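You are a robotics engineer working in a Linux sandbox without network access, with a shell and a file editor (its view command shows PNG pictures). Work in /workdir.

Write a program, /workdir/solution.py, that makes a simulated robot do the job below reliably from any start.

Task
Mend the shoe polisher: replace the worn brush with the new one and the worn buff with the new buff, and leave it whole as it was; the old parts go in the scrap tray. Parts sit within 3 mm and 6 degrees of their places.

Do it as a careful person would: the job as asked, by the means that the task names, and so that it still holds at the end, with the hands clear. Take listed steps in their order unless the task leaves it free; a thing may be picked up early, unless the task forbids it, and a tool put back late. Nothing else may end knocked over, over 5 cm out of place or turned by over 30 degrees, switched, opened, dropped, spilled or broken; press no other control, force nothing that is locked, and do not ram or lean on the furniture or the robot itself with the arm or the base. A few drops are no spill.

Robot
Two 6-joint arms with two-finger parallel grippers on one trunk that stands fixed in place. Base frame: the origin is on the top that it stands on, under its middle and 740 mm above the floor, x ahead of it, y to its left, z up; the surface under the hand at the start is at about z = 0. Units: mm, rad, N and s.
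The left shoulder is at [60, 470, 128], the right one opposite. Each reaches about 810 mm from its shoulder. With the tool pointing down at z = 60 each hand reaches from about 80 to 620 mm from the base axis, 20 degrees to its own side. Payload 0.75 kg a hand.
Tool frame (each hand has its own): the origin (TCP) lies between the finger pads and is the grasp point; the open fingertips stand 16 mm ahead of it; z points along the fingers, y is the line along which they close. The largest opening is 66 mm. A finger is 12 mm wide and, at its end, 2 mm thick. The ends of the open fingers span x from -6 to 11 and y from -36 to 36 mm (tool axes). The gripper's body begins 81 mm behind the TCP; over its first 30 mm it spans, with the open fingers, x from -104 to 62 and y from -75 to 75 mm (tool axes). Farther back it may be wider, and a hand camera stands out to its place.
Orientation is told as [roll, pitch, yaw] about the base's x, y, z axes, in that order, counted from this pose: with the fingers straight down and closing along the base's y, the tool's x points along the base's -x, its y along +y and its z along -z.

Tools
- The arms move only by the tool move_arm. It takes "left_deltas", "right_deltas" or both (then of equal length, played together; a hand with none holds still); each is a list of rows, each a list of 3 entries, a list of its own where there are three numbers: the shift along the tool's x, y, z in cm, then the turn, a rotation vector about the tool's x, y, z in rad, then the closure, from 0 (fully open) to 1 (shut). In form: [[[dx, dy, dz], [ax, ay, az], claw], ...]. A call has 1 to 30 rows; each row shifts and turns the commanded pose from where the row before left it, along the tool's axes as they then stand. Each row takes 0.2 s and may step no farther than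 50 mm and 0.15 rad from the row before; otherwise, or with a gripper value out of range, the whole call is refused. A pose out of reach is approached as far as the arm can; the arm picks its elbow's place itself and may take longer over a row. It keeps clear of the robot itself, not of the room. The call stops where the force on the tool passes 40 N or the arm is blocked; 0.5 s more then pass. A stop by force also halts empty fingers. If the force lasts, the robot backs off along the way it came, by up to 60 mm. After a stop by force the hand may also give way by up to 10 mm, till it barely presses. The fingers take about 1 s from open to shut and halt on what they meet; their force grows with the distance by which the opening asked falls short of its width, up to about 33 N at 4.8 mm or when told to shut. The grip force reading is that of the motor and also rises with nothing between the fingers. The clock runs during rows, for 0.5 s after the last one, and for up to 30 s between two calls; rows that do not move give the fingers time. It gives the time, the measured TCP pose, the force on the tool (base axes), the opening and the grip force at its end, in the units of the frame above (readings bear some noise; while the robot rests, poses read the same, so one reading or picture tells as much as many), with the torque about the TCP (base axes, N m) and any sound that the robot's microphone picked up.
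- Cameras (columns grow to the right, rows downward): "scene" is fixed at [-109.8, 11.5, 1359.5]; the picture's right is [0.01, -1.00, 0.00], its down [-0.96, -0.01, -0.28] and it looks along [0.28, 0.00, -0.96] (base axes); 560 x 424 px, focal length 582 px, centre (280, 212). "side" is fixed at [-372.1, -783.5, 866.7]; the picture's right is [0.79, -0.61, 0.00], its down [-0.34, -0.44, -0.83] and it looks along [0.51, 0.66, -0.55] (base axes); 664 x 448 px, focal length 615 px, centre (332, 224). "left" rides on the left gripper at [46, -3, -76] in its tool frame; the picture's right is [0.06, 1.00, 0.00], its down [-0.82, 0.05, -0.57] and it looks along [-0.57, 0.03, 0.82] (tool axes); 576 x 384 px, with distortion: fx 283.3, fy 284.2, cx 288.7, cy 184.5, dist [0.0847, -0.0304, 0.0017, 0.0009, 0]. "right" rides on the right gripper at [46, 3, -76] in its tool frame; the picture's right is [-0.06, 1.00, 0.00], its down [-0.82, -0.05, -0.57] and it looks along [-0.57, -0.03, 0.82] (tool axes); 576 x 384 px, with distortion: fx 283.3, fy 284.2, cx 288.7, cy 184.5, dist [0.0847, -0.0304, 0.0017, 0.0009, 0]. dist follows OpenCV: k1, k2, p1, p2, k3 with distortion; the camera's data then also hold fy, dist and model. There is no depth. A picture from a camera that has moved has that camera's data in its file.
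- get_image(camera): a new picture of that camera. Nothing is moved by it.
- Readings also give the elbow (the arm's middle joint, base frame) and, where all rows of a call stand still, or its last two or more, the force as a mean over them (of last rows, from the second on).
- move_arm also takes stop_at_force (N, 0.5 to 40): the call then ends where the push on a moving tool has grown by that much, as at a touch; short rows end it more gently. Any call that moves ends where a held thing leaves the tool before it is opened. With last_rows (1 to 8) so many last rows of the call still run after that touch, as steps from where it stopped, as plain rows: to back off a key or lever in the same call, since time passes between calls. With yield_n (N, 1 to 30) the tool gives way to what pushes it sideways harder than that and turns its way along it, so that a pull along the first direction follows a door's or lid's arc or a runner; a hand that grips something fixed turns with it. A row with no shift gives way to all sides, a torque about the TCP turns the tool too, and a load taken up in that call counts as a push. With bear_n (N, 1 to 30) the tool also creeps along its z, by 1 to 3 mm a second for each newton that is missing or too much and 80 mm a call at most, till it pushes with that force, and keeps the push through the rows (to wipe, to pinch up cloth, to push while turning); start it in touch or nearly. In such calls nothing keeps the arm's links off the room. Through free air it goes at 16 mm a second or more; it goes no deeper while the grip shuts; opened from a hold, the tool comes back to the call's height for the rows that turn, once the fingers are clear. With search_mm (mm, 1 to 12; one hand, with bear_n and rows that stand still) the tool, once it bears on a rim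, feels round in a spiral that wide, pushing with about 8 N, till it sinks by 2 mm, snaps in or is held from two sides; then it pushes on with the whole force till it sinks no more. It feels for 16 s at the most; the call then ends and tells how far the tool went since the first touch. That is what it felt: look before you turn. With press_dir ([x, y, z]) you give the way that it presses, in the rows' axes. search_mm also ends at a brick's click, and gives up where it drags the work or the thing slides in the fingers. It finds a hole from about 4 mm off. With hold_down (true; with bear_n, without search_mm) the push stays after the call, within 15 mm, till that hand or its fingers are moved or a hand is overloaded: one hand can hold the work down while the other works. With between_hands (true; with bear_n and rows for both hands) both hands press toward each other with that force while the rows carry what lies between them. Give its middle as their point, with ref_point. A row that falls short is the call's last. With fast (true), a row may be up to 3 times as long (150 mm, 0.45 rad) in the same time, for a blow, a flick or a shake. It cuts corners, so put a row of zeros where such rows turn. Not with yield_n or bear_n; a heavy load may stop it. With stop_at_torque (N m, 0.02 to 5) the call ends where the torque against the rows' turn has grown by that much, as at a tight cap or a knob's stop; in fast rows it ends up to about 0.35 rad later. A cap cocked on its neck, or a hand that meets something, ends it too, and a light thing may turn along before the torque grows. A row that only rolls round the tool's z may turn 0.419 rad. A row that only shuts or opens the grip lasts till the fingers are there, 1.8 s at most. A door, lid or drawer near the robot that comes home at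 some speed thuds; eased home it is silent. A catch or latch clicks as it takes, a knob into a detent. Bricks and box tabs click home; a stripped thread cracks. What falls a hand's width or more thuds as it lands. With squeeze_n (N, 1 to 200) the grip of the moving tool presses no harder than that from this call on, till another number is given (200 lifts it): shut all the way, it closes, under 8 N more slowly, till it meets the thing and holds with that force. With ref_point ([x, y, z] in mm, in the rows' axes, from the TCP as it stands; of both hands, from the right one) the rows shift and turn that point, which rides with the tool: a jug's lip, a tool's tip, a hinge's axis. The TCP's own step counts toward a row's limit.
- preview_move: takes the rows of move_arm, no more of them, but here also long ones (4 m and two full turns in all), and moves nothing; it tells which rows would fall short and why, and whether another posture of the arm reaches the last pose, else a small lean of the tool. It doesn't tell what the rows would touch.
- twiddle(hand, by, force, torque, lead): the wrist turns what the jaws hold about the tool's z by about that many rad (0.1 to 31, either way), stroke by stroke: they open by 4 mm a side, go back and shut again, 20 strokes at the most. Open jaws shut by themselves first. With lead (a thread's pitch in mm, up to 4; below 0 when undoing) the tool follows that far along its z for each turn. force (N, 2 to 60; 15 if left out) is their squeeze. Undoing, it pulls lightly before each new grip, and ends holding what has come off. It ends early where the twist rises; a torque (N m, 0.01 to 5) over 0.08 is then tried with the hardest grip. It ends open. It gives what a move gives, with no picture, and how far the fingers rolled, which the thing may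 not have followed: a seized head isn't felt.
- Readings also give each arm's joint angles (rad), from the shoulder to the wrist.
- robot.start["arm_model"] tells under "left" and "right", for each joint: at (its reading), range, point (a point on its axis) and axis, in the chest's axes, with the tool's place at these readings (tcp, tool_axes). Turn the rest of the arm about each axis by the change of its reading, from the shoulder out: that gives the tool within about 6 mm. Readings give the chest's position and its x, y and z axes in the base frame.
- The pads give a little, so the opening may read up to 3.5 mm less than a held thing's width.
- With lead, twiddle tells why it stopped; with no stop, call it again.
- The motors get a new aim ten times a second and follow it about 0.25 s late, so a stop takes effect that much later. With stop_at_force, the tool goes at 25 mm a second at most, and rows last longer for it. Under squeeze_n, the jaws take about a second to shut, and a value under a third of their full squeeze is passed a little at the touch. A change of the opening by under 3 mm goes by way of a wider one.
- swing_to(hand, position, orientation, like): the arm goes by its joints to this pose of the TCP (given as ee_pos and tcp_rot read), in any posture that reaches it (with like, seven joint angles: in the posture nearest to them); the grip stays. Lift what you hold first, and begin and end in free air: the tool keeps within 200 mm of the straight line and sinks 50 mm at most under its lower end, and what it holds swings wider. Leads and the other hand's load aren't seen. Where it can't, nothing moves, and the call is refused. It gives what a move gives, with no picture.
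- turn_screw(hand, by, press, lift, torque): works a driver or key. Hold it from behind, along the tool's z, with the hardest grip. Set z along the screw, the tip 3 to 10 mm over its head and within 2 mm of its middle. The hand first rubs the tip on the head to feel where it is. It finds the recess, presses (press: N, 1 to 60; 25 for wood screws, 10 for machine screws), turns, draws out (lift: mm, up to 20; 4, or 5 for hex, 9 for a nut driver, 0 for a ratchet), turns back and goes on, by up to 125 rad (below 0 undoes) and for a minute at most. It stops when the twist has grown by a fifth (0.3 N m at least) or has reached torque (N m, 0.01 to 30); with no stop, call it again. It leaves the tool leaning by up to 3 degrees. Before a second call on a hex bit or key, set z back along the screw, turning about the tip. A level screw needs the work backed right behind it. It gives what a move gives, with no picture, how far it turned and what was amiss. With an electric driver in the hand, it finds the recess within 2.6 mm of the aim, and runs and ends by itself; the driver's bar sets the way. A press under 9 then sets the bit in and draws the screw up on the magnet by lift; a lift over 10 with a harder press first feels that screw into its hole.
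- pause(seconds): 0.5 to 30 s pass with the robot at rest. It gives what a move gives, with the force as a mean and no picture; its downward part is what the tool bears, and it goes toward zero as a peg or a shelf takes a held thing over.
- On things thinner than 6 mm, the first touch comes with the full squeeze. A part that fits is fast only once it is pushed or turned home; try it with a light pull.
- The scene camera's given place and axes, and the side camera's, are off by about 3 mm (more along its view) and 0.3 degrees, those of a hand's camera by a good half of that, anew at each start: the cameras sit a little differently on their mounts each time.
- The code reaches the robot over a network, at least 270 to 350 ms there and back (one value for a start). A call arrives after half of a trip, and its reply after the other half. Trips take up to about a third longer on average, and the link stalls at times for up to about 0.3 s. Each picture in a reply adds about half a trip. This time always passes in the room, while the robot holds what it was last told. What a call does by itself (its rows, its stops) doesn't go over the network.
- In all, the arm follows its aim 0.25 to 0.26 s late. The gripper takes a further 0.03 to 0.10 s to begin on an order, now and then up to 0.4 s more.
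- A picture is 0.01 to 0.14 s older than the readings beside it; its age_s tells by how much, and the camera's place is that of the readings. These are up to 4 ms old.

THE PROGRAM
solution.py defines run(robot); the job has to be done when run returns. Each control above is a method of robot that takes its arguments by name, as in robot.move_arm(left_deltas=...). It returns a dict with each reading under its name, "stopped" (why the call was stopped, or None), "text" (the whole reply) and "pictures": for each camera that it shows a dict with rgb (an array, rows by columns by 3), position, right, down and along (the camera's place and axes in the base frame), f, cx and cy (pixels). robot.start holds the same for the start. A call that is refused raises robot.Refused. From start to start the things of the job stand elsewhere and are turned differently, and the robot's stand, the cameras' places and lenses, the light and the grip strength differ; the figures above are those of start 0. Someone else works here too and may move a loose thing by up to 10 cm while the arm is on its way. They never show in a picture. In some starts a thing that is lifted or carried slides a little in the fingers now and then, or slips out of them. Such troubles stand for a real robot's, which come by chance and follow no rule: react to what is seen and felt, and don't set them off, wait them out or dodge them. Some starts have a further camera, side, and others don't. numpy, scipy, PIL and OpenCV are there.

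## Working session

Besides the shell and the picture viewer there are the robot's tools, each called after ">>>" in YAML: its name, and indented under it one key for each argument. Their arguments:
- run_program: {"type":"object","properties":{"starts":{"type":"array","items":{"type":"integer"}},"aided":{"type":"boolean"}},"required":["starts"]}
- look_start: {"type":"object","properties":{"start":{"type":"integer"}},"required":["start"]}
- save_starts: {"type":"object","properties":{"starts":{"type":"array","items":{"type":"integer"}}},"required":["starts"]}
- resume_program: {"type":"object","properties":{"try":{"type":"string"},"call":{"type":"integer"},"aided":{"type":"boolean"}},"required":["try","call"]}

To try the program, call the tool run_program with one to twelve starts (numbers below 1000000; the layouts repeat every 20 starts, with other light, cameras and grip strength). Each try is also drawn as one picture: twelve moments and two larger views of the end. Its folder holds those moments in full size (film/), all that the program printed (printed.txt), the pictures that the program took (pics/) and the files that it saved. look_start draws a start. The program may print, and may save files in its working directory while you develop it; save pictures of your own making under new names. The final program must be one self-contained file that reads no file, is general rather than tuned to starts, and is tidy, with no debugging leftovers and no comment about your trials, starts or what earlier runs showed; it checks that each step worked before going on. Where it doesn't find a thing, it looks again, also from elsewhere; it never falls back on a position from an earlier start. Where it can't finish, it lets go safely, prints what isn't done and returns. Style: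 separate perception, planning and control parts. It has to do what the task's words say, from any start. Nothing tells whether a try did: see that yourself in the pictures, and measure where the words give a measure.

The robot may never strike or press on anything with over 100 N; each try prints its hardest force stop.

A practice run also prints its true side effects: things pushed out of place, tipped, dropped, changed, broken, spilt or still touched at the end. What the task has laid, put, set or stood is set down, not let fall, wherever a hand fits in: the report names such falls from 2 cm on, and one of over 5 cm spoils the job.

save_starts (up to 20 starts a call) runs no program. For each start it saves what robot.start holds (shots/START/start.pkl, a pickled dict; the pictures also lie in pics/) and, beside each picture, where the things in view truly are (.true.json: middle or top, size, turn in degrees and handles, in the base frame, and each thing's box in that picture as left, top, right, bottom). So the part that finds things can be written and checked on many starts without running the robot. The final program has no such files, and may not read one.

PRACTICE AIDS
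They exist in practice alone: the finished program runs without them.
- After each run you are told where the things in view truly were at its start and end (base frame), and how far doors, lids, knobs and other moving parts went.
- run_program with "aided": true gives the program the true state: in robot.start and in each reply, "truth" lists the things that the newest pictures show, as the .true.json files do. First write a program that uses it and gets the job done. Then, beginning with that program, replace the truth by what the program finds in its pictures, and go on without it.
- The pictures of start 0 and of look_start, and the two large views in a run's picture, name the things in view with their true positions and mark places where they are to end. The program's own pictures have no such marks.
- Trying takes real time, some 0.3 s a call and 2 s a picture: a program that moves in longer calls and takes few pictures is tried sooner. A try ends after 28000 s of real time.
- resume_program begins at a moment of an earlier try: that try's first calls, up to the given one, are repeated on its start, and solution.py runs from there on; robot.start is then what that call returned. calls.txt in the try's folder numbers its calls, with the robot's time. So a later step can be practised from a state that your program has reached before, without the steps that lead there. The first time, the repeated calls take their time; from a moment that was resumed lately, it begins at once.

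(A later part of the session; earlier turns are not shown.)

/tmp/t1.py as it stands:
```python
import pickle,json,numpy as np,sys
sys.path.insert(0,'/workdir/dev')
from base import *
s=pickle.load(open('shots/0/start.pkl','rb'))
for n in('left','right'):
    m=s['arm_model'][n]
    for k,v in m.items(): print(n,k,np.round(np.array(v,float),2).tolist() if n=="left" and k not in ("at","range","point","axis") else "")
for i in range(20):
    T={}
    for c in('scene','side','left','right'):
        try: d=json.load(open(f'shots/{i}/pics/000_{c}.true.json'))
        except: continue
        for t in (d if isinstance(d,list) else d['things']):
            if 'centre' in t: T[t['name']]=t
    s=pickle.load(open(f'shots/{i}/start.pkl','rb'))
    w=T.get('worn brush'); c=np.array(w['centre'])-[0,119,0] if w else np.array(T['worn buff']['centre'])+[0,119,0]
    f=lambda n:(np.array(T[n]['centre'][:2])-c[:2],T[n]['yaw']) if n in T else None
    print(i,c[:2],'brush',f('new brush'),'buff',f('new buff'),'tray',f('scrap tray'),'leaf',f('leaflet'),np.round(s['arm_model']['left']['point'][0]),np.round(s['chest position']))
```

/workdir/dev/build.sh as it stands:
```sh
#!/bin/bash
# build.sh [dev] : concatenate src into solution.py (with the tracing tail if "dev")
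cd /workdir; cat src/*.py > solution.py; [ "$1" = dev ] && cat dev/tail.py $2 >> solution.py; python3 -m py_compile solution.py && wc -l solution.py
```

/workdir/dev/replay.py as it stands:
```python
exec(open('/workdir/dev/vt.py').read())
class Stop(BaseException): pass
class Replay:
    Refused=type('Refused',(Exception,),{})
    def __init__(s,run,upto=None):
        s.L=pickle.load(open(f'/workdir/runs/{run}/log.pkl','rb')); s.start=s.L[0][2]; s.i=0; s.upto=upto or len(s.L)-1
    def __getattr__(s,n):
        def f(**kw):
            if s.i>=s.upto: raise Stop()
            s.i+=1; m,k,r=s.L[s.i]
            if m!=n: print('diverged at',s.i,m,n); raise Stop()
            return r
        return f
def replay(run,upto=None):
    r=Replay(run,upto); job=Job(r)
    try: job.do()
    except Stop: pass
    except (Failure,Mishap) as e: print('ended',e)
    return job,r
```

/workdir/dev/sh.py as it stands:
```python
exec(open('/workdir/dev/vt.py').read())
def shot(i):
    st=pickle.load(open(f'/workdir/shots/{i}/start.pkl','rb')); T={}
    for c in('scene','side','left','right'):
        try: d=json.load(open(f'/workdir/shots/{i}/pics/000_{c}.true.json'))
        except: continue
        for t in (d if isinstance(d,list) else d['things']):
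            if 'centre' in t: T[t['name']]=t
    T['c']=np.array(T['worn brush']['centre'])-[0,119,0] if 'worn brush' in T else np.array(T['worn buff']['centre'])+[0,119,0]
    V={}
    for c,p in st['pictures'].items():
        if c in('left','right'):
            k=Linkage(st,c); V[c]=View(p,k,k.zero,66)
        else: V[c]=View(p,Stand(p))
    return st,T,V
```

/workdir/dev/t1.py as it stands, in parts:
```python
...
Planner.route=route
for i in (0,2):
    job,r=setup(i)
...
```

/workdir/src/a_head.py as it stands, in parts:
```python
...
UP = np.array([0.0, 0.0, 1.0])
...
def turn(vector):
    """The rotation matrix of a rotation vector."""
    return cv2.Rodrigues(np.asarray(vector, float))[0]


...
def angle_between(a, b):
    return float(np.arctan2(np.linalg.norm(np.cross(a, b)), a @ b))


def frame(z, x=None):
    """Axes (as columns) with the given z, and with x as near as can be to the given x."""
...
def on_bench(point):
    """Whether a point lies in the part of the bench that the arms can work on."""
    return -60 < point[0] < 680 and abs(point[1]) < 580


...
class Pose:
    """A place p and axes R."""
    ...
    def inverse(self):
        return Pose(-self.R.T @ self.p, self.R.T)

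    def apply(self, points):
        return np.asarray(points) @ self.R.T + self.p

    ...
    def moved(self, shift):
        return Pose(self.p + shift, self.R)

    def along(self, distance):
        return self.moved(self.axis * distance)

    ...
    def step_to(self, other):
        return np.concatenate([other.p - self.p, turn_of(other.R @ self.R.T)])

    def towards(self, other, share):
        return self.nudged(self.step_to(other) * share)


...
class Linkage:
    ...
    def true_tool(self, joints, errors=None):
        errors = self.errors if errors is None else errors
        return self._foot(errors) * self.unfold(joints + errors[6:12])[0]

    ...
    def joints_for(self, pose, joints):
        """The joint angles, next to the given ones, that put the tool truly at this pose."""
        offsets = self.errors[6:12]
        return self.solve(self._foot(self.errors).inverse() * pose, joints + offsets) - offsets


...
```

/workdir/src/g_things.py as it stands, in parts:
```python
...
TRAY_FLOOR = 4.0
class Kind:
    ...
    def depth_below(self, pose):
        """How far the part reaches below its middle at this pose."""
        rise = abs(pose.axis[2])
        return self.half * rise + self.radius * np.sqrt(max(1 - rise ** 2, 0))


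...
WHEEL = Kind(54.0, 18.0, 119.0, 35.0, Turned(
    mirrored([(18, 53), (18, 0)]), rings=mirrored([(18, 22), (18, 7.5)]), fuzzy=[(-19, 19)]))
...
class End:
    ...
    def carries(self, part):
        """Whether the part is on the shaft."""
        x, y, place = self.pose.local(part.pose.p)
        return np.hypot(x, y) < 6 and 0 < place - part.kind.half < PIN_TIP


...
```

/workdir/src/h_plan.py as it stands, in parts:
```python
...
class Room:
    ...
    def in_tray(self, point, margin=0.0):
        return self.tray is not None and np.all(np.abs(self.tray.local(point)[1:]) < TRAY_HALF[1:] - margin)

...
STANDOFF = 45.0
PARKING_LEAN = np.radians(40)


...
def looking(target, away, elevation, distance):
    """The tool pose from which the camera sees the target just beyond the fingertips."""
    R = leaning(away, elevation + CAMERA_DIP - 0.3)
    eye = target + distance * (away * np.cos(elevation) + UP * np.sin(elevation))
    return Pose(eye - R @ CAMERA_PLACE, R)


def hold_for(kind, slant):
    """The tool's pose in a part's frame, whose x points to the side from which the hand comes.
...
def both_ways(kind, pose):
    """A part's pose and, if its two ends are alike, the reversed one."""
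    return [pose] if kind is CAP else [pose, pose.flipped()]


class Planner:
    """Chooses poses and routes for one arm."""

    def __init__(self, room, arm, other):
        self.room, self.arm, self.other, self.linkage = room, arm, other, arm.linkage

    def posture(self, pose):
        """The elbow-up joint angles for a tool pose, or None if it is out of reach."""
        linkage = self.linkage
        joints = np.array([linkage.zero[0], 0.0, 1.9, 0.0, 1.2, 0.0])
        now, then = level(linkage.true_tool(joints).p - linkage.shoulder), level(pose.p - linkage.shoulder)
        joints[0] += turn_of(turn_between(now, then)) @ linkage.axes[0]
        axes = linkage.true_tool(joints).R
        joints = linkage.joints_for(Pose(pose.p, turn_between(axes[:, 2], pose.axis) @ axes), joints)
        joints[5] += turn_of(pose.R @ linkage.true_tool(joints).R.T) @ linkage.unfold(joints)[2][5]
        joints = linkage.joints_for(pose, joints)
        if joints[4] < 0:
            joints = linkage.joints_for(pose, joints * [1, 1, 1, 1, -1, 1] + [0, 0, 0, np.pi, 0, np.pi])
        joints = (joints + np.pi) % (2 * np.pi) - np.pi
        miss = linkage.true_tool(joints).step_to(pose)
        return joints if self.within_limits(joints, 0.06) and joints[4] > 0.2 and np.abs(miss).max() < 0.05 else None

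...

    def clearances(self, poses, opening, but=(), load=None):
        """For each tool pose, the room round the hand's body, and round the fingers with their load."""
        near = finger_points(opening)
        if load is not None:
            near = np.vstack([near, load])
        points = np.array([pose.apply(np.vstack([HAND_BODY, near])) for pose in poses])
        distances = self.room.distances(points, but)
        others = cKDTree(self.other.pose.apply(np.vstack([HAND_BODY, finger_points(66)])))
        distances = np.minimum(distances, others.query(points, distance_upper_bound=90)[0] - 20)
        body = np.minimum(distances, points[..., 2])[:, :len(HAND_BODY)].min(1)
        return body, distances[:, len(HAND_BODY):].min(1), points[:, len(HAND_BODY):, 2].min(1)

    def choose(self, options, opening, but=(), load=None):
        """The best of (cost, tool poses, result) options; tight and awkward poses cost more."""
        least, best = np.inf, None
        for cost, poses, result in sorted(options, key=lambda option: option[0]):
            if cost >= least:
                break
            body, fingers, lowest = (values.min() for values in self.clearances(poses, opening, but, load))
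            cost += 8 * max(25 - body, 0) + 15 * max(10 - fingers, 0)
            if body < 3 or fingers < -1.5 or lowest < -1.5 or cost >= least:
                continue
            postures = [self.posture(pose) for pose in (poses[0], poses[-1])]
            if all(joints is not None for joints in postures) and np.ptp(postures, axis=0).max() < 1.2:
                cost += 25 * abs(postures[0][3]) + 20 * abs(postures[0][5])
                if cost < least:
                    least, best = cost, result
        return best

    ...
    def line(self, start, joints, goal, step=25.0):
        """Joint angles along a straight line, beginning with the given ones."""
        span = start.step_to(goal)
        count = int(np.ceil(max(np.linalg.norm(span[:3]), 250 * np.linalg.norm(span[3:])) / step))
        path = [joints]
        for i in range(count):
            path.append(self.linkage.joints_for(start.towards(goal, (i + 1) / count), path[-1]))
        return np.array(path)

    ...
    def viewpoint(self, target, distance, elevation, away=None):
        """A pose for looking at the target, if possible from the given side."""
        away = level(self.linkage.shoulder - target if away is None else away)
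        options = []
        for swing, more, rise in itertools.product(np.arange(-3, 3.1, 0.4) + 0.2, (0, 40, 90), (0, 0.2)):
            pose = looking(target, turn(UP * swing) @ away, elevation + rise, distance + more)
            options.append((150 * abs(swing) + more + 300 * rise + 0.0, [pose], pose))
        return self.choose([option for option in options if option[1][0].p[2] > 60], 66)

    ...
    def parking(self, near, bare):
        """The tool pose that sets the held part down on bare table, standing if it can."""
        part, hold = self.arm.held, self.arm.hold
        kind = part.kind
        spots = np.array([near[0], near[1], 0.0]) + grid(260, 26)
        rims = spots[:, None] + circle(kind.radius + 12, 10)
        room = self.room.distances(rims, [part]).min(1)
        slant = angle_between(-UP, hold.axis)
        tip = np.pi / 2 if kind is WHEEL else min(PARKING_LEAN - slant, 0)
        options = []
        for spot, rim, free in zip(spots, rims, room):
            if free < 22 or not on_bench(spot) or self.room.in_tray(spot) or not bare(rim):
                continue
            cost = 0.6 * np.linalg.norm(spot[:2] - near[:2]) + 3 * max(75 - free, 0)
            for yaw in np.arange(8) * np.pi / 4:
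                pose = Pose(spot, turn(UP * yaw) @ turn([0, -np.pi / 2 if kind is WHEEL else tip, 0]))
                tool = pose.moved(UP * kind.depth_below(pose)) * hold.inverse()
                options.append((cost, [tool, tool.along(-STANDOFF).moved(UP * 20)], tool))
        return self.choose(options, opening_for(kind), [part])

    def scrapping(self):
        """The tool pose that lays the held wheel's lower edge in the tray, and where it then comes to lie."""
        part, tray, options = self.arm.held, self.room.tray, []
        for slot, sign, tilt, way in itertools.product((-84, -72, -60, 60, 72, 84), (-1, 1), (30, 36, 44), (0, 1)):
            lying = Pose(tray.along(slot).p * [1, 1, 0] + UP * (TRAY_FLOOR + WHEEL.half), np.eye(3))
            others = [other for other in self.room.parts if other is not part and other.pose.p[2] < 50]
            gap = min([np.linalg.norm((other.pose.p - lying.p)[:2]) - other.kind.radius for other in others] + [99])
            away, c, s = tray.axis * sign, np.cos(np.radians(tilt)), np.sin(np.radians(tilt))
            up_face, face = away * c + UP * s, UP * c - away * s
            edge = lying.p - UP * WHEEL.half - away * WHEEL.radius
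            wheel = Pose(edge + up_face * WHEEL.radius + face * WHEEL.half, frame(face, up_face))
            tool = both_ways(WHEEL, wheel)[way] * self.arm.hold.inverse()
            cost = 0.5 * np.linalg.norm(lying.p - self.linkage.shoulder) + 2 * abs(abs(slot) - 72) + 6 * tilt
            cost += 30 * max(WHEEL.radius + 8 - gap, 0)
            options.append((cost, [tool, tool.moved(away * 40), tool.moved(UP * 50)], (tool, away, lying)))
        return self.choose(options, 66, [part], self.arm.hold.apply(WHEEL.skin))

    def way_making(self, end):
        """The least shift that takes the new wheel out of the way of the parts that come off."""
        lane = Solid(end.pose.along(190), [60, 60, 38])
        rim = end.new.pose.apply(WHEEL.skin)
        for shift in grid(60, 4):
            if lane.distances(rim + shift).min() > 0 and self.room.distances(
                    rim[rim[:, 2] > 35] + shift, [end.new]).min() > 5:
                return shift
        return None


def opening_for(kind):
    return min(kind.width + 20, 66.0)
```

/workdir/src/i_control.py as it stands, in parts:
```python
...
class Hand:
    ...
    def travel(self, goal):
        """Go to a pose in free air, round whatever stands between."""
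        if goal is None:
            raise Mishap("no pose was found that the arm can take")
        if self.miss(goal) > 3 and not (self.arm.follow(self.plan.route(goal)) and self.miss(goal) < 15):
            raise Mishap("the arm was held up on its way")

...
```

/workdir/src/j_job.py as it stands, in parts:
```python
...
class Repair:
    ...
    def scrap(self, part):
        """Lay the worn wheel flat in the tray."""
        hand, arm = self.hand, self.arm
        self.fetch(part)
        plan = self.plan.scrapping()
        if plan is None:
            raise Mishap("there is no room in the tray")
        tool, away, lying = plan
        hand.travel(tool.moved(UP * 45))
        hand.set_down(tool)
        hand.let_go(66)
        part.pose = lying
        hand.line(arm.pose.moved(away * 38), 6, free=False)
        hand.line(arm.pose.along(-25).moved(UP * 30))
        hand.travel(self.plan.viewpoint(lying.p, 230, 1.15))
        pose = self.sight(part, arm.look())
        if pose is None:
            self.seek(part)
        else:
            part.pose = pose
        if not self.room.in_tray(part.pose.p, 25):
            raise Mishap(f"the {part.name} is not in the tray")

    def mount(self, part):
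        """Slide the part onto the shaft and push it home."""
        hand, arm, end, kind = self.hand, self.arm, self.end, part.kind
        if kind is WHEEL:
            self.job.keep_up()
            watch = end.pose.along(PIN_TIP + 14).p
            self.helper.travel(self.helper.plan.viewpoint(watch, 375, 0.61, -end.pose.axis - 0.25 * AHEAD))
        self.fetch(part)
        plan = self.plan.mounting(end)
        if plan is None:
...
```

```bash
cd /workdir && python3 - <<'EOF'
s=open('src/h_plan.py').read()
s=s.replace("""                cost += 25 * abs(postures[0][3]) + 20 * abs(postures[0][5])
""","""                twist, bend, roll = np.abs(postures)[:, 3:].max(0)
                cost += 25 * twist + 200 * max(bend - 1.3, 0) + 20 * roll + 900 * max(roll - 2.3, 0)
""")
s=s.replace("""(0, 40, 90), (0, 0.2)):
            pose = looking(target, turn(UP * swing) @ away, elevation + rise, distance + more)
            options.append((150 * abs(swing) + more + 300 * rise + 0.0, [pose], pose))""","""(0, 40, 90), (0, 0.2, -0.25, -0.5)):
            pose = looking(target, turn(UP * swing) @ away, elevation + rise, distance + more)
            options.append((150 * abs(swing) + more + 300 * abs(rise), [pose], pose))""")
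old=s[s.index("        slant = angle_between(-UP, hold.axis)"):s.index("    def way_making")]
new='''        slant = angle_between(-UP, hold.axis)
        tips = [(0, -np.pi / 2)] if kind is WHEEL else [(cost, min(lean - slant, 0)) for cost, lean in PARKING_LEANS]
        options = []
        for spot, rim, free in zip(spots, rims, room):
            if free < 22 or spot[0] < 30 or not on_bench(spot) or self.room.in_tray(spot) or not bare(rim):
                continue
            cost = 0.4 * np.linalg.norm(spot[:2] - near[:2]) + 3 * max(70 - free, 0)
            for (tip_cost, tip), yaw in itertools.product(tips, np.arange(12) * np.pi / 6):
                pose = Pose(spot, turn(UP * yaw) @ turn([0, tip, 0]))
                tool = pose.moved(UP * kind.depth_below(pose)) * hold.inverse()
                back = tool.along(-STANDOFF).moved(UP * 10)
                crowding = 2 * max(230 - np.linalg.norm(back.along(-160).p[:2]), 0)
                options.append((cost + tip_cost + crowding, [tool, back], tool))
        return self.choose(options, opening_for(kind), [part])

    def scrapping(self):
        """The tool pose that lays the held wheel's lower edge in the tray, and where it then comes to lie."""
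        part, tray, options = self.arm.held, self.room.tray, []
        others = [other for other in self.room.parts if other is not part and other.pose.p[2] < 50]
        for slot, yaw, tilt in itertools.product((-82, -72, -62, 62, 72, 82), np.arange(16) * np.pi / 8, (30, 36, 44)):
            lying = Pose(tray.along(slot).p * [1, 1, 0] + UP * (TRAY_FLOOR + WHEEL.half), np.eye(3))
            gap = min([np.linalg.norm((other.pose.p - lying.p)[:2]) - other.kind.radius for other in others] + [99])
            away, c, s = turn(UP * yaw) @ tray.axis, np.cos(np.radians(tilt)), np.sin(np.radians(tilt))
            up_face, face = away * c + UP * s, UP * c - away * s
            edge = lying.p - UP * WHEEL.half - away * WHEEL.radius
            wheel = Pose(edge + up_face * WHEEL.radius + face * WHEEL.half, frame(face, up_face))
            cost = 0.5 * np.linalg.norm(lying.p - self.linkage.shoulder) + 2 * abs(abs(slot) - 72) + 6 * tilt
            cost += 30 * max(WHEEL.radius + 8 - gap, 0) + 90 * abs(np.sin(yaw))
            for way in both_ways(WHEEL, wheel):
                tool = way * self.arm.hold.inverse()
                options.append((cost, [tool, tool.moved(away * 40), tool.moved(UP * 50)], (tool, away, lying)))
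        return self.choose(options, 66, [part], self.arm.hold.apply(WHEEL.skin))

'''
s=s.replace(old,new)
s=s.replace("PARKING_LEAN = np.radians(40)\n","PARKING_LEANS = [(0, np.radians(40)), (150, np.radians(31))]\n\"\"\"The cost of a lean of the tool at which a cap or spacer is stood on the table, and that lean.\"\"\"\n")
open('src/h_plan.py','w').write(s)
s=open('src/j_job.py').read()
s=s.replace("""        hand.line(arm.pose.along(-25).moved(UP * 30))
        hand.travel(self.plan.viewpoint(lying.p, 230, 1.15))
""","""        hand.line(arm.pose.along(-20).moved(UP * 35))
""")
open('src/j_job.py','w').write(s)
EOF
cat > dev/mockall.sh <<'EOF'
cd /workdir; export OMP_NUM_THREADS=1 OPENBLAS_NUM_THREADS=1
(timeout 560 python3 dev/mock.py 0 1 2 3 4 5 6 7 8 9 > v/m1.txt 2>&1 &  timeout 560 python3 dev/mock.py 10 11 12 13 14 15 16 17 18 19 > v/m2.txt 2>&1; wait); cat v/m1.txt v/m2.txt | uniq -c | cut -c7- | sed 's/array//g'
EOF
bash dev/mockall.sh
```

```text
1 layout 0 [235.  25.] [([403., 326.]), ([ 274., -289.])] survey [9, 9]
1    157 calls 1243 rows 17s cap@91,226 a[6 0] q[-0.8  1.1 -0.7] | spa@205,309 a[-3 -6] q[0.8 1.  0.7] | bru@405,100 a[ 0 -7] q[ 1.   0.8 -0.1] | cap@93,-180 a[6 3] q[-1.1  0.8 -0.9] | spa@41,-254 a[6 0] q[-0.6  1.1 -0.6] | buf@399,-59 a[3 7] q[ 1.7  0.3 -0.4]
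1 layout 1 [285.  25.] [([387., 355.]), ([ 498., -277.])] survey [9, 9]
1    158 calls 1228 rows 19s cap@154,230 a[-6 -3] q[0.8 1.  0.7] | spa@40,177 a[ 6 -3] q[-1.   0.9 -0.8] | bru@449,109 a[ 3 -7] q[ 1.5  0.5 -0.4] | cap@154,-180 a[-6  3] q[0.8 1.  0.8] | spa@255,-233 a[-3  6] q[0.9 1.  0.8] | buf@455,-50 a[0 7] q[0.9 0.8 0.1]
1 layout 2 [235. -25.] [([349., 215.]), ([ 355., -244.])] survey [9, 9]
1    157 calls 1202 rows 18s cap@93,180 a[ 6 -3] q[-1.1  0.8 -0.9] | spa@205,285 a[-3 -6] q[0.9 1.  0.7] | bru@404,-93 a[ 0 -7] q[0.7 0.8 0.5] | cap@92,-227 a[6 0] q[-0.8  1.1 -0.7] | spa@205,-309 a[-3  6] q[0.8 1.  0.7] | buf@404,43 a[0 7] q[0.8 0.7 0.3]
1 layout 3 [235. -75.] [([225., 252.]), ([ 315., -390.])] survey [8, 9]
1    162 calls 1415 rows 17s cap@121,107 a[ 3 -6] q[-1.6  0.3 -1.1] | spa@42,207 a[ 6 -3] q[-1.   0.9 -0.8] | bru@399,9 a[ 3 -7] q[ 1.6  0.3 -0.2] | cap@118,-250 a[6 0] q[-0.8  1.  -0.7] | spa@42,-149 a[6 3] q[-1.   0.9 -0.9] | buf@403,-149 a[3 7] q[ 1.2  0.5 -0. ]
1 layout 4 [235.  25.] [([397., 231.]), ([ 287., -319.])] survey [9, 9]
1    159 calls 1236 rows 17s cap@92,227 a[6 0] q[-0.8  1.1 -0.7] | spa@207,281 a[-6 -3] q[0.6 1.2 0.6] | bru@365,-132 a[-1 -7] q[0.7 0.9 0.5] | cap@93,-180 a[6 3] q[-1.1  0.8 -0.9] | spa@198,-205 a[6 3] q[-1.4  0.5 -1. ] | buf@385,-7 a[1 8] q[ 1.4  0.5 -0.2]
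1 layout 5 [235.  25.] [([279., 282.]), ([ 286., -353.])] survey [9, 9]
1    178 calls 1355 rows 16s cap@91,227 a[6 0] q[-0.8  1.1 -0.7] | spa@70,127 a[ 3 -6] q[-1.5  0.5 -1. ] | bru@404,100 a[ 0 -7] q[ 1.   0.8 -0.1] | cap@93,-180 a[6 3] q[-1.1  0.8 -0.9] | spa@198,-205 a[6 3] q[-1.4  0.5 -1. ] | buf@399,-59 a[3 7] q[ 1.7  0.3 -0.4]
1 layout 6 [285. -25.] [([360., 342.]), ([ 425., -354.])] survey [9, 9]
6 Trying again: there is no free route.
1   FAILED the new buff could not be handled
1    126 calls 962 rows 21s cap@155,180 a[-6 -3] q[0.8 1.  0.8] | spa@39,228 a[6 0] q[-0.6  1.2 -0.6] | bru@433,-39 a[ 1 -8] q[1.1 0.6 0.1] | cap@155,-230 a[-6  3] q[0.8 1.1 0.7] | spa@40,-177 a[6 3] q[-1.   0.9 -0.8] | buf@444,-203 a[ 1 -7] q[-0.6  1.9  0.7]
1 layout 7 [285.  25.] [([316., 270.]), ([ 338., -319.])] survey [9, 9]
1    167 calls 1318 rows 17s cap@168,227 a[6 0] q[-0.9  0.9 -0.8] | spa@66,177 a[ 6 -3] q[-1.   0.8 -0.9] | bru@437,15 a[-1 -7] q[0.9 0.9 0.1] | cap@152,-156 a[-3  6] q[1.2 0.7 1. ] | spa@91,-255 a[6 0] q[-0.7  1.1 -0.6] | buf@424,-133 a[-2  8] q[ 1.1  1.1 -0.4]
1 layout 8 [235.  25.] [([280., 312.]), ([ 401., -284.])] survey [9, 9]
1    158 calls 1220 rows 16s cap@92,227 a[6 0] q[-0.8  1.1 -0.7] | spa@70,127 a[ 3 -6] q[-1.5  0.5 -1. ] | bru@399,109 a[ 3 -7] q[ 1.7  0.4 -0.5] | cap@104,-180 a[-6  3] q[0.9 0.9 0.8] | spa@205,-259 a[-3  6] q[0.9 0.9 0.8] | buf@405,-50 a[0 7] q[1.  0.7 0. ]
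1 layout 9 [ 285. -125.] [([384., 216.]), ([ 480., -425.])] survey [7, 9]
1    172 calls 1257 rows 20s cap@154,80 a[-6 -3] q[0.8 1.  1. ] | spa@75,181 a[-6  0] q[0.7 1.2 0.7] | bru@449,-40 a[ 3 -7] q[1.1 0.3 0.3] | cap@169,-297 a[ 6 -3] q[-0.7  1.1 -0.6] | spa@65,-248 a[6 0] q[-0.7  1.1 -0.6] | buf@454,-200 a[0 7] q[ 1.   1.  -0.3]
1 layout 10 [ 285. -125.] [([324., 235.]), ([ 351., -415.])] survey [7, 9]
6 Trying again: there is no room in the tray.
1   FAILED the worn buff could not be handled
1    112 calls 893 rows 22s cap@100,134 a[-3 -6] q[1.3 0.6 1. ] | spa@143,232 a[6 0] q[-0.9  1.  -0.7] | bru@408,7 a[-2 -7] q[ 0.9  1.1 -0. ] | cap@116,-248 a[6 0] q[-0.8  1.  -0.7] | spa@40,-173 a[6 3] q[-1.   0.9 -0.8]
1 layout 11 [185.  25.] [([191., 312.]), ([ 215., -196.])] survey [9, 9]
1    167 calls 1327 rows 13s cap@67,227 a[6 0] q[-0.7  1.1 -0.6] | spa@46,127 a[ 3 -6] q[-1.4  0.5 -1. ] | bru@341,158 a[-1 -8] q[ 1.3  0.9 -0.6] | cap@42,-154 a[6 3] q[-1.   0.9 -0.9] | spa@69,-255 a[6 0] q[-0.7  1.1 -0.6] | buf@317,-12 a[1 8] q[ 1.6  0.4 -0.4]
1 layout 12 [ 285. -125.] [([468., 196.]), ([ 332., -442.])] survey [7, 9]
1    172 calls 1273 rows 22s cap@155,80 a[-6 -3] q[0.8 1.  1. ] | spa@255,134 a[-3 -6] q[1.  0.9 1. ] | bru@453,-59 a[ 3 -7] q[0.5 0.5 0.9] | cap@168,-297 a[ 6 -3] q[-0.7  1.1 -0.6] | spa@65,-249 a[6 0] q[-0.7  1.1 -0.6] | buf@449,-209 a[3 7] q[ 1.5  0.7 -0.5]
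1 layout 13 [235. -75.] [([262., 226.]), ([ 322., -363.])] survey [8, 9]
1    163 calls 1363 rows 16s cap@121,106 a[ 3 -6] q[-1.7  0.3 -1.1] | spa@93,231 a[6 0] q[-0.8  1.1 -0.7] | bru@399,9 a[ 3 -7] q[ 1.6  0.3 -0.2] | cap@117,-251 a[6 0] q[-0.8  1.  -0.7] | spa@42,-149 a[6 3] q[-1.   0.9 -0.9] | buf@404,-150 a[0 7] q[ 1.   0.8 -0.2]
1 layout 14 [285.  25.] [([398., 375.]), ([ 323., -285.])] survey [9, 9]
1    159 calls 1273 rows 17s cap@155,230 a[-6 -3] q[0.8 1.1 0.7] | spa@40,151 a[ 6 -3] q[-1.   0.9 -0.9] | bru@417,139 a[ 1 -7] q[ 1.1  0.7 -0.1] | cap@168,-154 a[6 3] q[-1.3  0.6 -1. ] | spa@65,-228 a[6 0] q[-0.7  1.1 -0.6] | buf@429,-10 a[2 8] q[ 1.3  0.5 -0.1]
1 layout 15 [285. -25.] [([363., 271.]), ([ 279., -252.])] survey [9, 9]
6 Trying again: there is no free route.
1   FAILED the new buff could not be handled
1    134 calls 997 rows 19s cap@168,154 a[ 6 -3] q[-1.3  0.6 -1. ] | spa@65,229 a[6 0] q[-0.7  1.1 -0.6] | bru@438,6 a[ 1 -8] q[ 1.2  0.6 -0.1] | cap@142,-178 a[6 3] q[-1.2  0.7 -0.9] | spa@39,-227 a[6 0] q[-0.6  1.2 -0.6] | buf@424,121 a[-1  8] q[0.9 0.9 0.3]
1 layout 16 [285.  25.] [([398., 387.]), ([ 311., -206.])] survey [9, 9]
1    170 calls 1313 rows 17s cap@154,230 a[-6 -3] q[0.8 1.1 0.7] | spa@40,177 a[ 6 -3] q[-1.   0.9 -0.8] | bru@449,109 a[ 3 -7] q[ 1.5  0.5 -0.3] | cap@169,-154 a[6 3] q[-1.3  0.6 -1. ] | spa@65,-228 a[6 0] q[-0.7  1.1 -0.6] | buf@455,-50 a[0 7] q[0.9 0.8 0.1]
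1 layout 17 [285. -25.] [([501., 280.]), ([ 304., -309.])] survey [9, 9]
1    157 calls 1229 rows 18s cap@155,180 a[-6 -3] q[0.8 1.  0.8] | spa@255,233 a[-3 -6] q[0.9 1.  0.8] | bru@455,50 a[ 0 -7] q[0.9 0.8 0.1] | cap@167,-226 a[6 0] q[-0.9  0.9 -0.8] | spa@66,-177 a[6 3] q[-1.   0.8 -0.9] | buf@449,-99 a[3 7] q[ 1.5  0.5 -0.3]
1 layout 18 [235. -75.] [([258., 146.]), ([ 295., -421.])] survey [8, 9]
1    168 calls 1370 rows 16s cap@41,156 a[ 6 -3] q[-1.   0.9 -0.9] | spa@94,257 a[6 0] q[-0.7  1.1 -0.6] | bru@405,0 a[ 0 -7] q[0.9 0.7 0.2] | cap@118,-251 a[6 0] q[-0.8  1.  -0.7] | spa@42,-149 a[6 3] q[-1.   0.9 -0.9] | buf@399,-159 a[3 7] q[ 1.7  0.5 -0.6]
1 layout 19 [285. -75.] [([346., 264.]), ([ 307., -325.])] survey [8, 9]
1    168 calls 1281 rows 19s cap@128,130 a[-6 -3] q[0.9 1.  0.9] | spa@169,230 a[6 0] q[-0.9  0.9 -0.8] | bru@440,-37 a[ 2 -8] q[1.1 0.5 0.1] | cap@168,-251 a[6 0] q[-0.9  0.9 -0.7] | spa@39,-224 a[6 0] q[-0.6  1.2 -0.6] | buf@413,86 a[-1  7] q[0.8 1.  0.3]
```

```bash
cd /workdir && sed -i 's/^for i in (0,2):/for i in map(int,sys.argv[1:]):/; /^plan=job.hands\[0\].plan/,$d' dev/t1.py && cp dev/t1.py dev/noroute.py && python3 dev/noroute.py 6 15
```

```text
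[ 433.54 -157.23  129.16] [ 0.04 -0.71 -0.7 ] [ 0.89  1.01  0.46 -0.64  2.21  0.59] -> [ 425. -354.  151.] [ 0.  0. -1.] [ 0.31  0.11  1.7  -0.    1.34 -0.2 ]
230 [[ 38  48  57  67  55  43  54  70 125 136 147 159 171 182 194 205 213 210 206 204 201 199 197 196 194 174 155 135 115]
 [ 54  74  79  85  92 100 112 124 136 147 143 140 137 132 127 122 118 114 111 108 105 103 101  99  98  79  59  41  23]
 [ 93 113 131 148 164 180 184 189 192 196 199 202 204 207 208 210 212 213 214 214 215 215 215 215 214 194 174 155 135]] [ 0.31  0.08  0.18 -0.75  1.34 -0.2 ] [ 0.89  1.08  1.7  -0.    2.47  0.59]
[431.92  67.83 122.13] [-0.1   0.8  -0.59] [ 0.77  1.58 -0.63  0.71  1.52  0.86] -> [ 279.14 -290.87  151.36] [ 0.  0. -1.] [ 0.69 -0.21  2.06  0.    1.29  0.42]
230 [[ 32  42  51  62  67  57  57  57  58  57  56  54  52  50  48  45  43  42  39  37  36  37  40  46  53  63 217 216 214 212 211 209 208 206 206 203 199 191 174 155 135 115]
 [ 47  68  87  95 104 116 123 129 135 140 144 147 150 152 154 155 156 156 155 154 152 150 147 145 144 144 145 140 136 133 132 133 131 122 115 108 102  98  78  59  41  23]
 [ 84 106 128 149 171 192 197 202 207 211 216 220 224 228 232 235 238 241 243 245 247 248 249 250 250 250 250 249 247 245 243 240 237 233 229 225 220 214 194 175 155 135]] [ 0.69 -0.25 -0.63  0.    1.29  0.42] [0.77 1.58 2.06 0.71 1.56 0.88]
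```

```bash
cd /workdir && python3 - <<'EOF'
s=open('src/h_plan.py').read()
old=s[s.index("        miss = linkage.true_tool(joints).step_to(pose)\n"):s.index("    def clearances")]
new='''        return joints if self.reaches(joints, pose, 0.06) and joints[4] > 0.2 else None

    def within_limits(self, joints, margin):
        low, high = self.linkage.limits.T
        return np.all((joints > low + margin) & (joints < high - margin))

    def reaches(self, joints, pose, margin):
        miss = self.linkage.true_tool(joints).step_to(pose)
        return self.within_limits(joints, margin) and joints[2] > 0.4 and np.abs(miss).max() < 0.05

'''
s=s.replace(old,new)
s=s.replace('''        """Joint angles along a straight line, beginning with the given ones."""''','''        """Joint angles along a straight line as far as the arm reaches, beginning with the given ones."""''')
s=s.replace("""            path.append(self.linkage.joints_for(start.towards(goal, (i + 1) / count), path[-1]))
""","""            pose = start.towards(goal, (i + 1) / count)
            joints = self.linkage.joints_for(pose, path[-1])
            if not self.reaches(joints, pose, 0.02):
                break
            path.append(joints)
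""")
s=s.replace("""                twist, bend, roll = np.abs(postures)[:, 3:].max(0)
                cost += 25 * twist + 200 * max(bend - 1.3, 0) + 20 * roll + 900 * max(roll - 2.3, 0)
""","""                cost += max(map(awkwardness, postures))
""")
s=s.replace('''class Planner:
''','''def awkwardness(joints):
    """The cost of a posture with a stretched elbow or with a wrist that is straight or much turned."""
    _, _, elbow, twist, bend, roll = np.abs(joints)
    excess = np.maximum([1.0 - elbow, 0.6 - bend, bend - 1.3, roll - 2.3], 0)
    return 25 * twist + 20 * roll + excess @ [400, 600, 300, 900]


class Planner:
''')
old=s[s.index("    def scrapping(self):"):s.index("    def way_making")]
new='''    def scrapping(self, part, hold, halves):
        """The tool pose that lays a wheel's lower edge in one of the tray's halves (-1 or 1).

        With it come the way in which the fingers slip out and the pose in which the wheel comes to lie.
        """
        tray, options = self.room.tray, []
        others = [other for other in self.room.parts if other is not part and other.pose.p[2] < 50]
        for half, slot, yaw, tilt in itertools.product(halves, (62, 72, 82), np.arange(16) * np.pi / 8, (30, 36, 44)):
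            lying = Pose(tray.along(half * slot).p * [1, 1, 0] + UP * (TRAY_FLOOR + WHEEL.half), np.eye(3))
            gap = min([np.linalg.norm((other.pose.p - lying.p)[:2]) - other.kind.radius for other in others] + [99])
            away, c, s = turn(UP * yaw) @ tray.axis, np.cos(np.radians(tilt)), np.sin(np.radians(tilt))
            up_face, face = away * c + UP * s, UP * c - away * s
            edge = lying.p - UP * WHEEL.half - away * WHEEL.radius
            wheel = Pose(edge + up_face * WHEEL.radius + face * WHEEL.half, frame(face, up_face))
            cost = 0.5 * np.linalg.norm(lying.p - self.linkage.shoulder) + 2 * abs(slot - 72) + 6 * tilt
            cost += 30 * max(WHEEL.radius + 8 - gap, 0) + 90 * abs(np.sin(yaw))
            for way in both_ways(WHEEL, wheel):
                tool = way * hold.inverse()
                poses = [tool, tool.moved(away * 40), tool.moved(UP * 50)]
                options.append((cost, poses, (tool, away, lying)))
        return self.choose(options, 66, [part], hold.apply(WHEEL.skin))

'''
s=s.replace(old,new)
open('src/h_plan.py','w').write(s)
s=open('src/j_job.py').read()
s=s.replace("""        plan = self.plan.scrapping()
        if plan is None:
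""","""        plan = self.plan.scrapping(part, arm.hold, self.tray_halves()) or self.plan.scrapping(part, arm.hold, (-1, 1))
        if plan is None:
""")
s=s.replace('''    def mount(self, part):
''','''    def tray_halves(self):
        """The halves of the tray that this hand may fill and still leave the other hand one that it can use."""
        waiting = [end.worn for end in self.job.ends if end is not self.end and end.carries(end.worn)]
        hold = hold_for(WHEEL, 0).inverse()
        return [half for half in (-1, 1) if all(self.helper.plan.scrapping(worn, hold, [-half]) for worn in waiting)]

    def mount(self, part):
''')
open('src/j_job.py','w').write(s)
EOF
bash dev/mockall.sh | grep -v '^1 layout' | sed 's/cap@[^|]*|//g; s/spa@[^|]*|//g'
```

```text
1    156 calls 1224 rows 20s   bru@405,100 a[ 0 -7] q[ 1.   0.8 -0.1] |   buf@404,-50 a[0 7] q[1.  0.7 0. ]
1    158 calls 1218 rows 24s   bru@455,100 a[ 0 -7] q[ 1.   0.9 -0.1] |   buf@455,-50 a[0 7] q[0.9 0.8 0.1]
1    156 calls 1192 rows 21s   bru@404,-93 a[ 0 -7] q[0.7 0.8 0.5] |   buf@404,43 a[0 7] q[0.8 0.7 0.3]
1    160 calls 1364 rows 22s   bru@404,0 a[ 0 -7] q[0.9 0.7 0.2] |   buf@404,-150 a[0 7] q[ 1.   0.8 -0.2]
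1    157 calls 1235 rows 21s   bru@388,9 a[-1 -7] q[0.9 0.8 0. ] |   buf@369,-139 a[-2  8] q[ 1.2  1.  -0.5]
1    178 calls 1345 rows 21s   bru@404,100 a[ 0 -7] q[ 1.   0.8 -0.1] |   buf@404,-50 a[0 7] q[1.  0.7 0. ]
1    160 calls 1292 rows 22s   bru@433,-39 a[ 1 -8] q[1.1 0.6 0.1] |   buf@444,-203 a[ 1 -7] q[-0.6  1.9  0.7]
1    167 calls 1304 rows 21s   bru@437,15 a[-1 -7] q[0.9 0.9 0.1] |   buf@424,-133 a[-2  8] q[ 1.1  1.1 -0.4]
1    159 calls 1255 rows 21s   bru@404,100 a[ 0 -7] q[ 1.   0.8 -0.1] |   buf@405,-50 a[0 7] q[1.  0.7 0. ]
1    172 calls 1263 rows 25s   bru@454,-39 a[ 0 -7] q[0.8 0.9 0.4] |   buf@454,-200 a[0 7] q[ 1.   1.  -0.3]
1    161 calls 1355 rows 24s   bru@245,68 a[ 6 -6] q[-2.   0.6  0.9] |   buf@417,-12 a[0 8] q[ 1.2  0.8 -0.2]
1    166 calls 1334 rows 17s   bru@341,158 a[-1 -8] q[ 1.3  0.9 -0.6] |   buf@317,-12 a[1 8] q[ 1.6  0.4 -0.4]
1    172 calls 1268 rows 26s   bru@455,-39 a[ 0 -7] q[0.8 0.9 0.3] |   buf@449,-209 a[3 7] q[ 1.5  0.7 -0.5]
1    161 calls 1320 rows 20s   bru@404,0 a[ 0 -7] q[0.9 0.7 0.2] |   buf@404,-150 a[0 7] q[ 1.   0.8 -0.2]
1    159 calls 1263 rows 21s   bru@417,139 a[ 1 -7] q[ 1.1  0.7 -0.1] |   buf@435,-9 a[-1  7] q[0.9 0.9 0.1]
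1    167 calls 1330 rows 23s   bru@438,6 a[ 1 -8] q[ 1.2  0.6 -0.1] |   buf@427,101 a[-1  8] q[0.9 0.9 0.2]
1    170 calls 1303 rows 21s   bru@454,100 a[ 0 -7] q[ 1.   0.9 -0.1] |   buf@455,-50 a[0 7] q[0.9 0.8 0.1]
1    156 calls 1204 rows 23s   bru@455,50 a[ 0 -7] q[0.9 0.8 0.1] |   buf@455,-100 a[0 7] q[ 1.   0.9 -0.1]
1    168 calls 1361 rows 21s   bru@405,0 a[ 0 -7] q[0.9 0.7 0.2] |   buf@405,-150 a[0 7] q[ 1.   0.8 -0.2]
1    168 calls 1272 rows 21s   bru@417,73 a[-1 -7] q[ 0.9  1.  -0.1] |   buf@442,-74 a[1 8] q[ 1.3  0.6 -0.3]
```

```bash
cd /workdir
dev/build.sh dev
```

```text
1828 solution.py
```

>>> run_program:
  starts: [0,1]
  aided: true

```text
start 0: the program ran to its end; ended at 291 s after 136 calls; force stops 0; side effects: none; picture: runs/014_start0/film.png
truly, at the start (base frame, mm): new brush middle [403.0, 326.0, 63.0], turned 5.0 degrees; shaft spacer middle [235.0, 170.0, 95.0], turned 90.0 degrees; new buff middle [274.0, -289.0, 63.0], turned 31.0 degrees; shaft spacer middle [235.0, -120.0, 95.0], turned -90.0 degrees; end cap middle [235.0, 190.0, 95.0], turned 90.0 degrees; end cap middle [235.0, -140.0, 95.0], turned 90.0 degrees; worn brush middle [235.0, 144.0, 95.0], turned 90.0 degrees; worn buff middle [235.0, -94.0, 95.0], turned -90.0 degrees; scrap tray top [405.0, 25.0, 4.0], turned -90.0 degrees; scrap tray middle [405.0, 25.0, 15.0], turned -90.0 degrees; wheel cradle middle [403.0, 326.0, 13.0], turned -85.0 degrees; wheel cradle middle [274.0, -289.0, 13.0], turned -59.0 degrees; leaflet middle [584.0, 25.0, 133.0], turned -90.0 degrees; shoe nozzle middle [301.0, 535.0, 43.0], turned -90.0 degrees; short air tube middle [410.0, 535.0, 45.0], turned -90.0 degrees
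truly, at the end (base frame, mm): new brush middle [235.0, 144.0, 95.0], turned -180.0 degrees; shaft spacer middle [239.0, 269.0, 7.0], turned 60.0 degrees; new buff middle [274.0, -289.0, 63.0], turned 31.0 degrees; shaft spacer middle [235.0, -120.0, 95.0], turned -90.0 degrees; end cap middle [100.0, 225.0, 12.0], turned -180.0 degrees; end cap middle [235.0, -140.0, 95.0], turned 90.0 degrees; worn brush middle [409.0, 84.0, 22.0], turned 89.0 degrees; worn buff middle [235.0, -94.0, 95.0], turned -90.0 degrees; scrap tray top [405.0, 25.0, 4.0], turned -90.0 degrees; shoe nozzle middle [301.0, 535.0, 43.0], turned -90.0 degrees; short air tube middle [410.0, 535.0, 45.0], turned -90.0 degrees; shoe nozzle middle [301.0, 615.0, 43.0], turned -90.0 degrees; long air tube middle [410.0, 615.0, 70.0], turned -90.0 degrees; timer knob middle [195.0, 535.0, 9.0], turned -90.0 degrees; wheel cradle middle [274.0, -289.0, 13.0], turned -59.0 degrees; wheel cradle middle [403.0, 325.0, 13.0], turned -85.0 degrees
Not done: replacing the brush and replacing the buff, because the brush spacer is nowhere to be seen.

start 1: the program ran to its end; ended at 613 s after 319 calls; force stops 0; side effects: none; picture: runs/014_start1/film.png
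truly, at the start (base frame, mm): new brush middle [387.0, 355.0, 63.0], turned -18.0 degrees; shaft spacer middle [285.0, 170.0, 95.0], turned 90.0 degrees; new buff middle [498.0, -277.0, 63.0], turned -14.0 degrees; shaft spacer middle [285.0, -120.0, 95.0], turned -90.0 degrees; end cap middle [285.0, 190.0, 95.0], turned 90.0 degrees; end cap middle [285.0, -140.0, 95.0], turned 90.0 degrees; worn brush middle [285.0, 144.0, 95.0], turned 90.0 degrees; worn buff middle [285.0, -94.0, 95.0], turned -90.0 degrees; scrap tray top [455.0, 25.0, 4.0], turned -90.0 degrees; scrap tray middle [455.0, 25.0, 15.0], turned -90.0 degrees; wheel cradle middle [387.0, 355.0, 13.0], turned -108.0 degrees; wheel cradle middle [498.0, -277.0, 13.0], turned -104.0 degrees; leaflet middle [638.0, 62.0, 133.0], turned -90.0 degrees
truly, at the end (base frame, mm): new brush middle [285.0, 144.0, 95.0], turned 0.0 degrees; shaft spacer middle [285.0, 169.0, 95.0], turned -180.0 degrees; new buff middle [285.0, -95.0, 95.0], turned 180.0 degrees; shaft spacer middle [240.0, -258.0, 7.0], turned 137.0 degrees; end cap middle [285.0, 190.0, 95.0], turned 0.0 degrees; end cap middle [153.0, -178.0, 12.0], turned 150.0 degrees; worn brush middle [457.0, 93.0, 22.0], turned 90.0 degrees; worn buff middle [454.0, -40.0, 22.0], turned 89.0 degrees; scrap tray top [455.0, 25.0, 4.0], turned -90.0 degrees; shoe nozzle middle [351.0, 535.0, 43.0], turned -90.0 degrees; shoe nozzle middle [351.0, 615.0, 43.0], turned -90.0 degrees; timer knob middle [245.0, 535.0, 9.0], turned -90.0 degrees; wheel cradle middle [387.0, 355.0, 13.0], turned -108.0 degrees; short air tube middle [460.0, 535.0, 45.0], turned -90.0 degrees; scent cartridge middle [245.0, 615.0, 20.0], turned -90.0 degrees; wheel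 cradle middle [498.0, -277.0, 13.0], turned -104.0 degrees
Trying again: the buff spacer slipped out of the fingers.
Not done: replacing the buff, because the buff spacer is nowhere to be seen.
```

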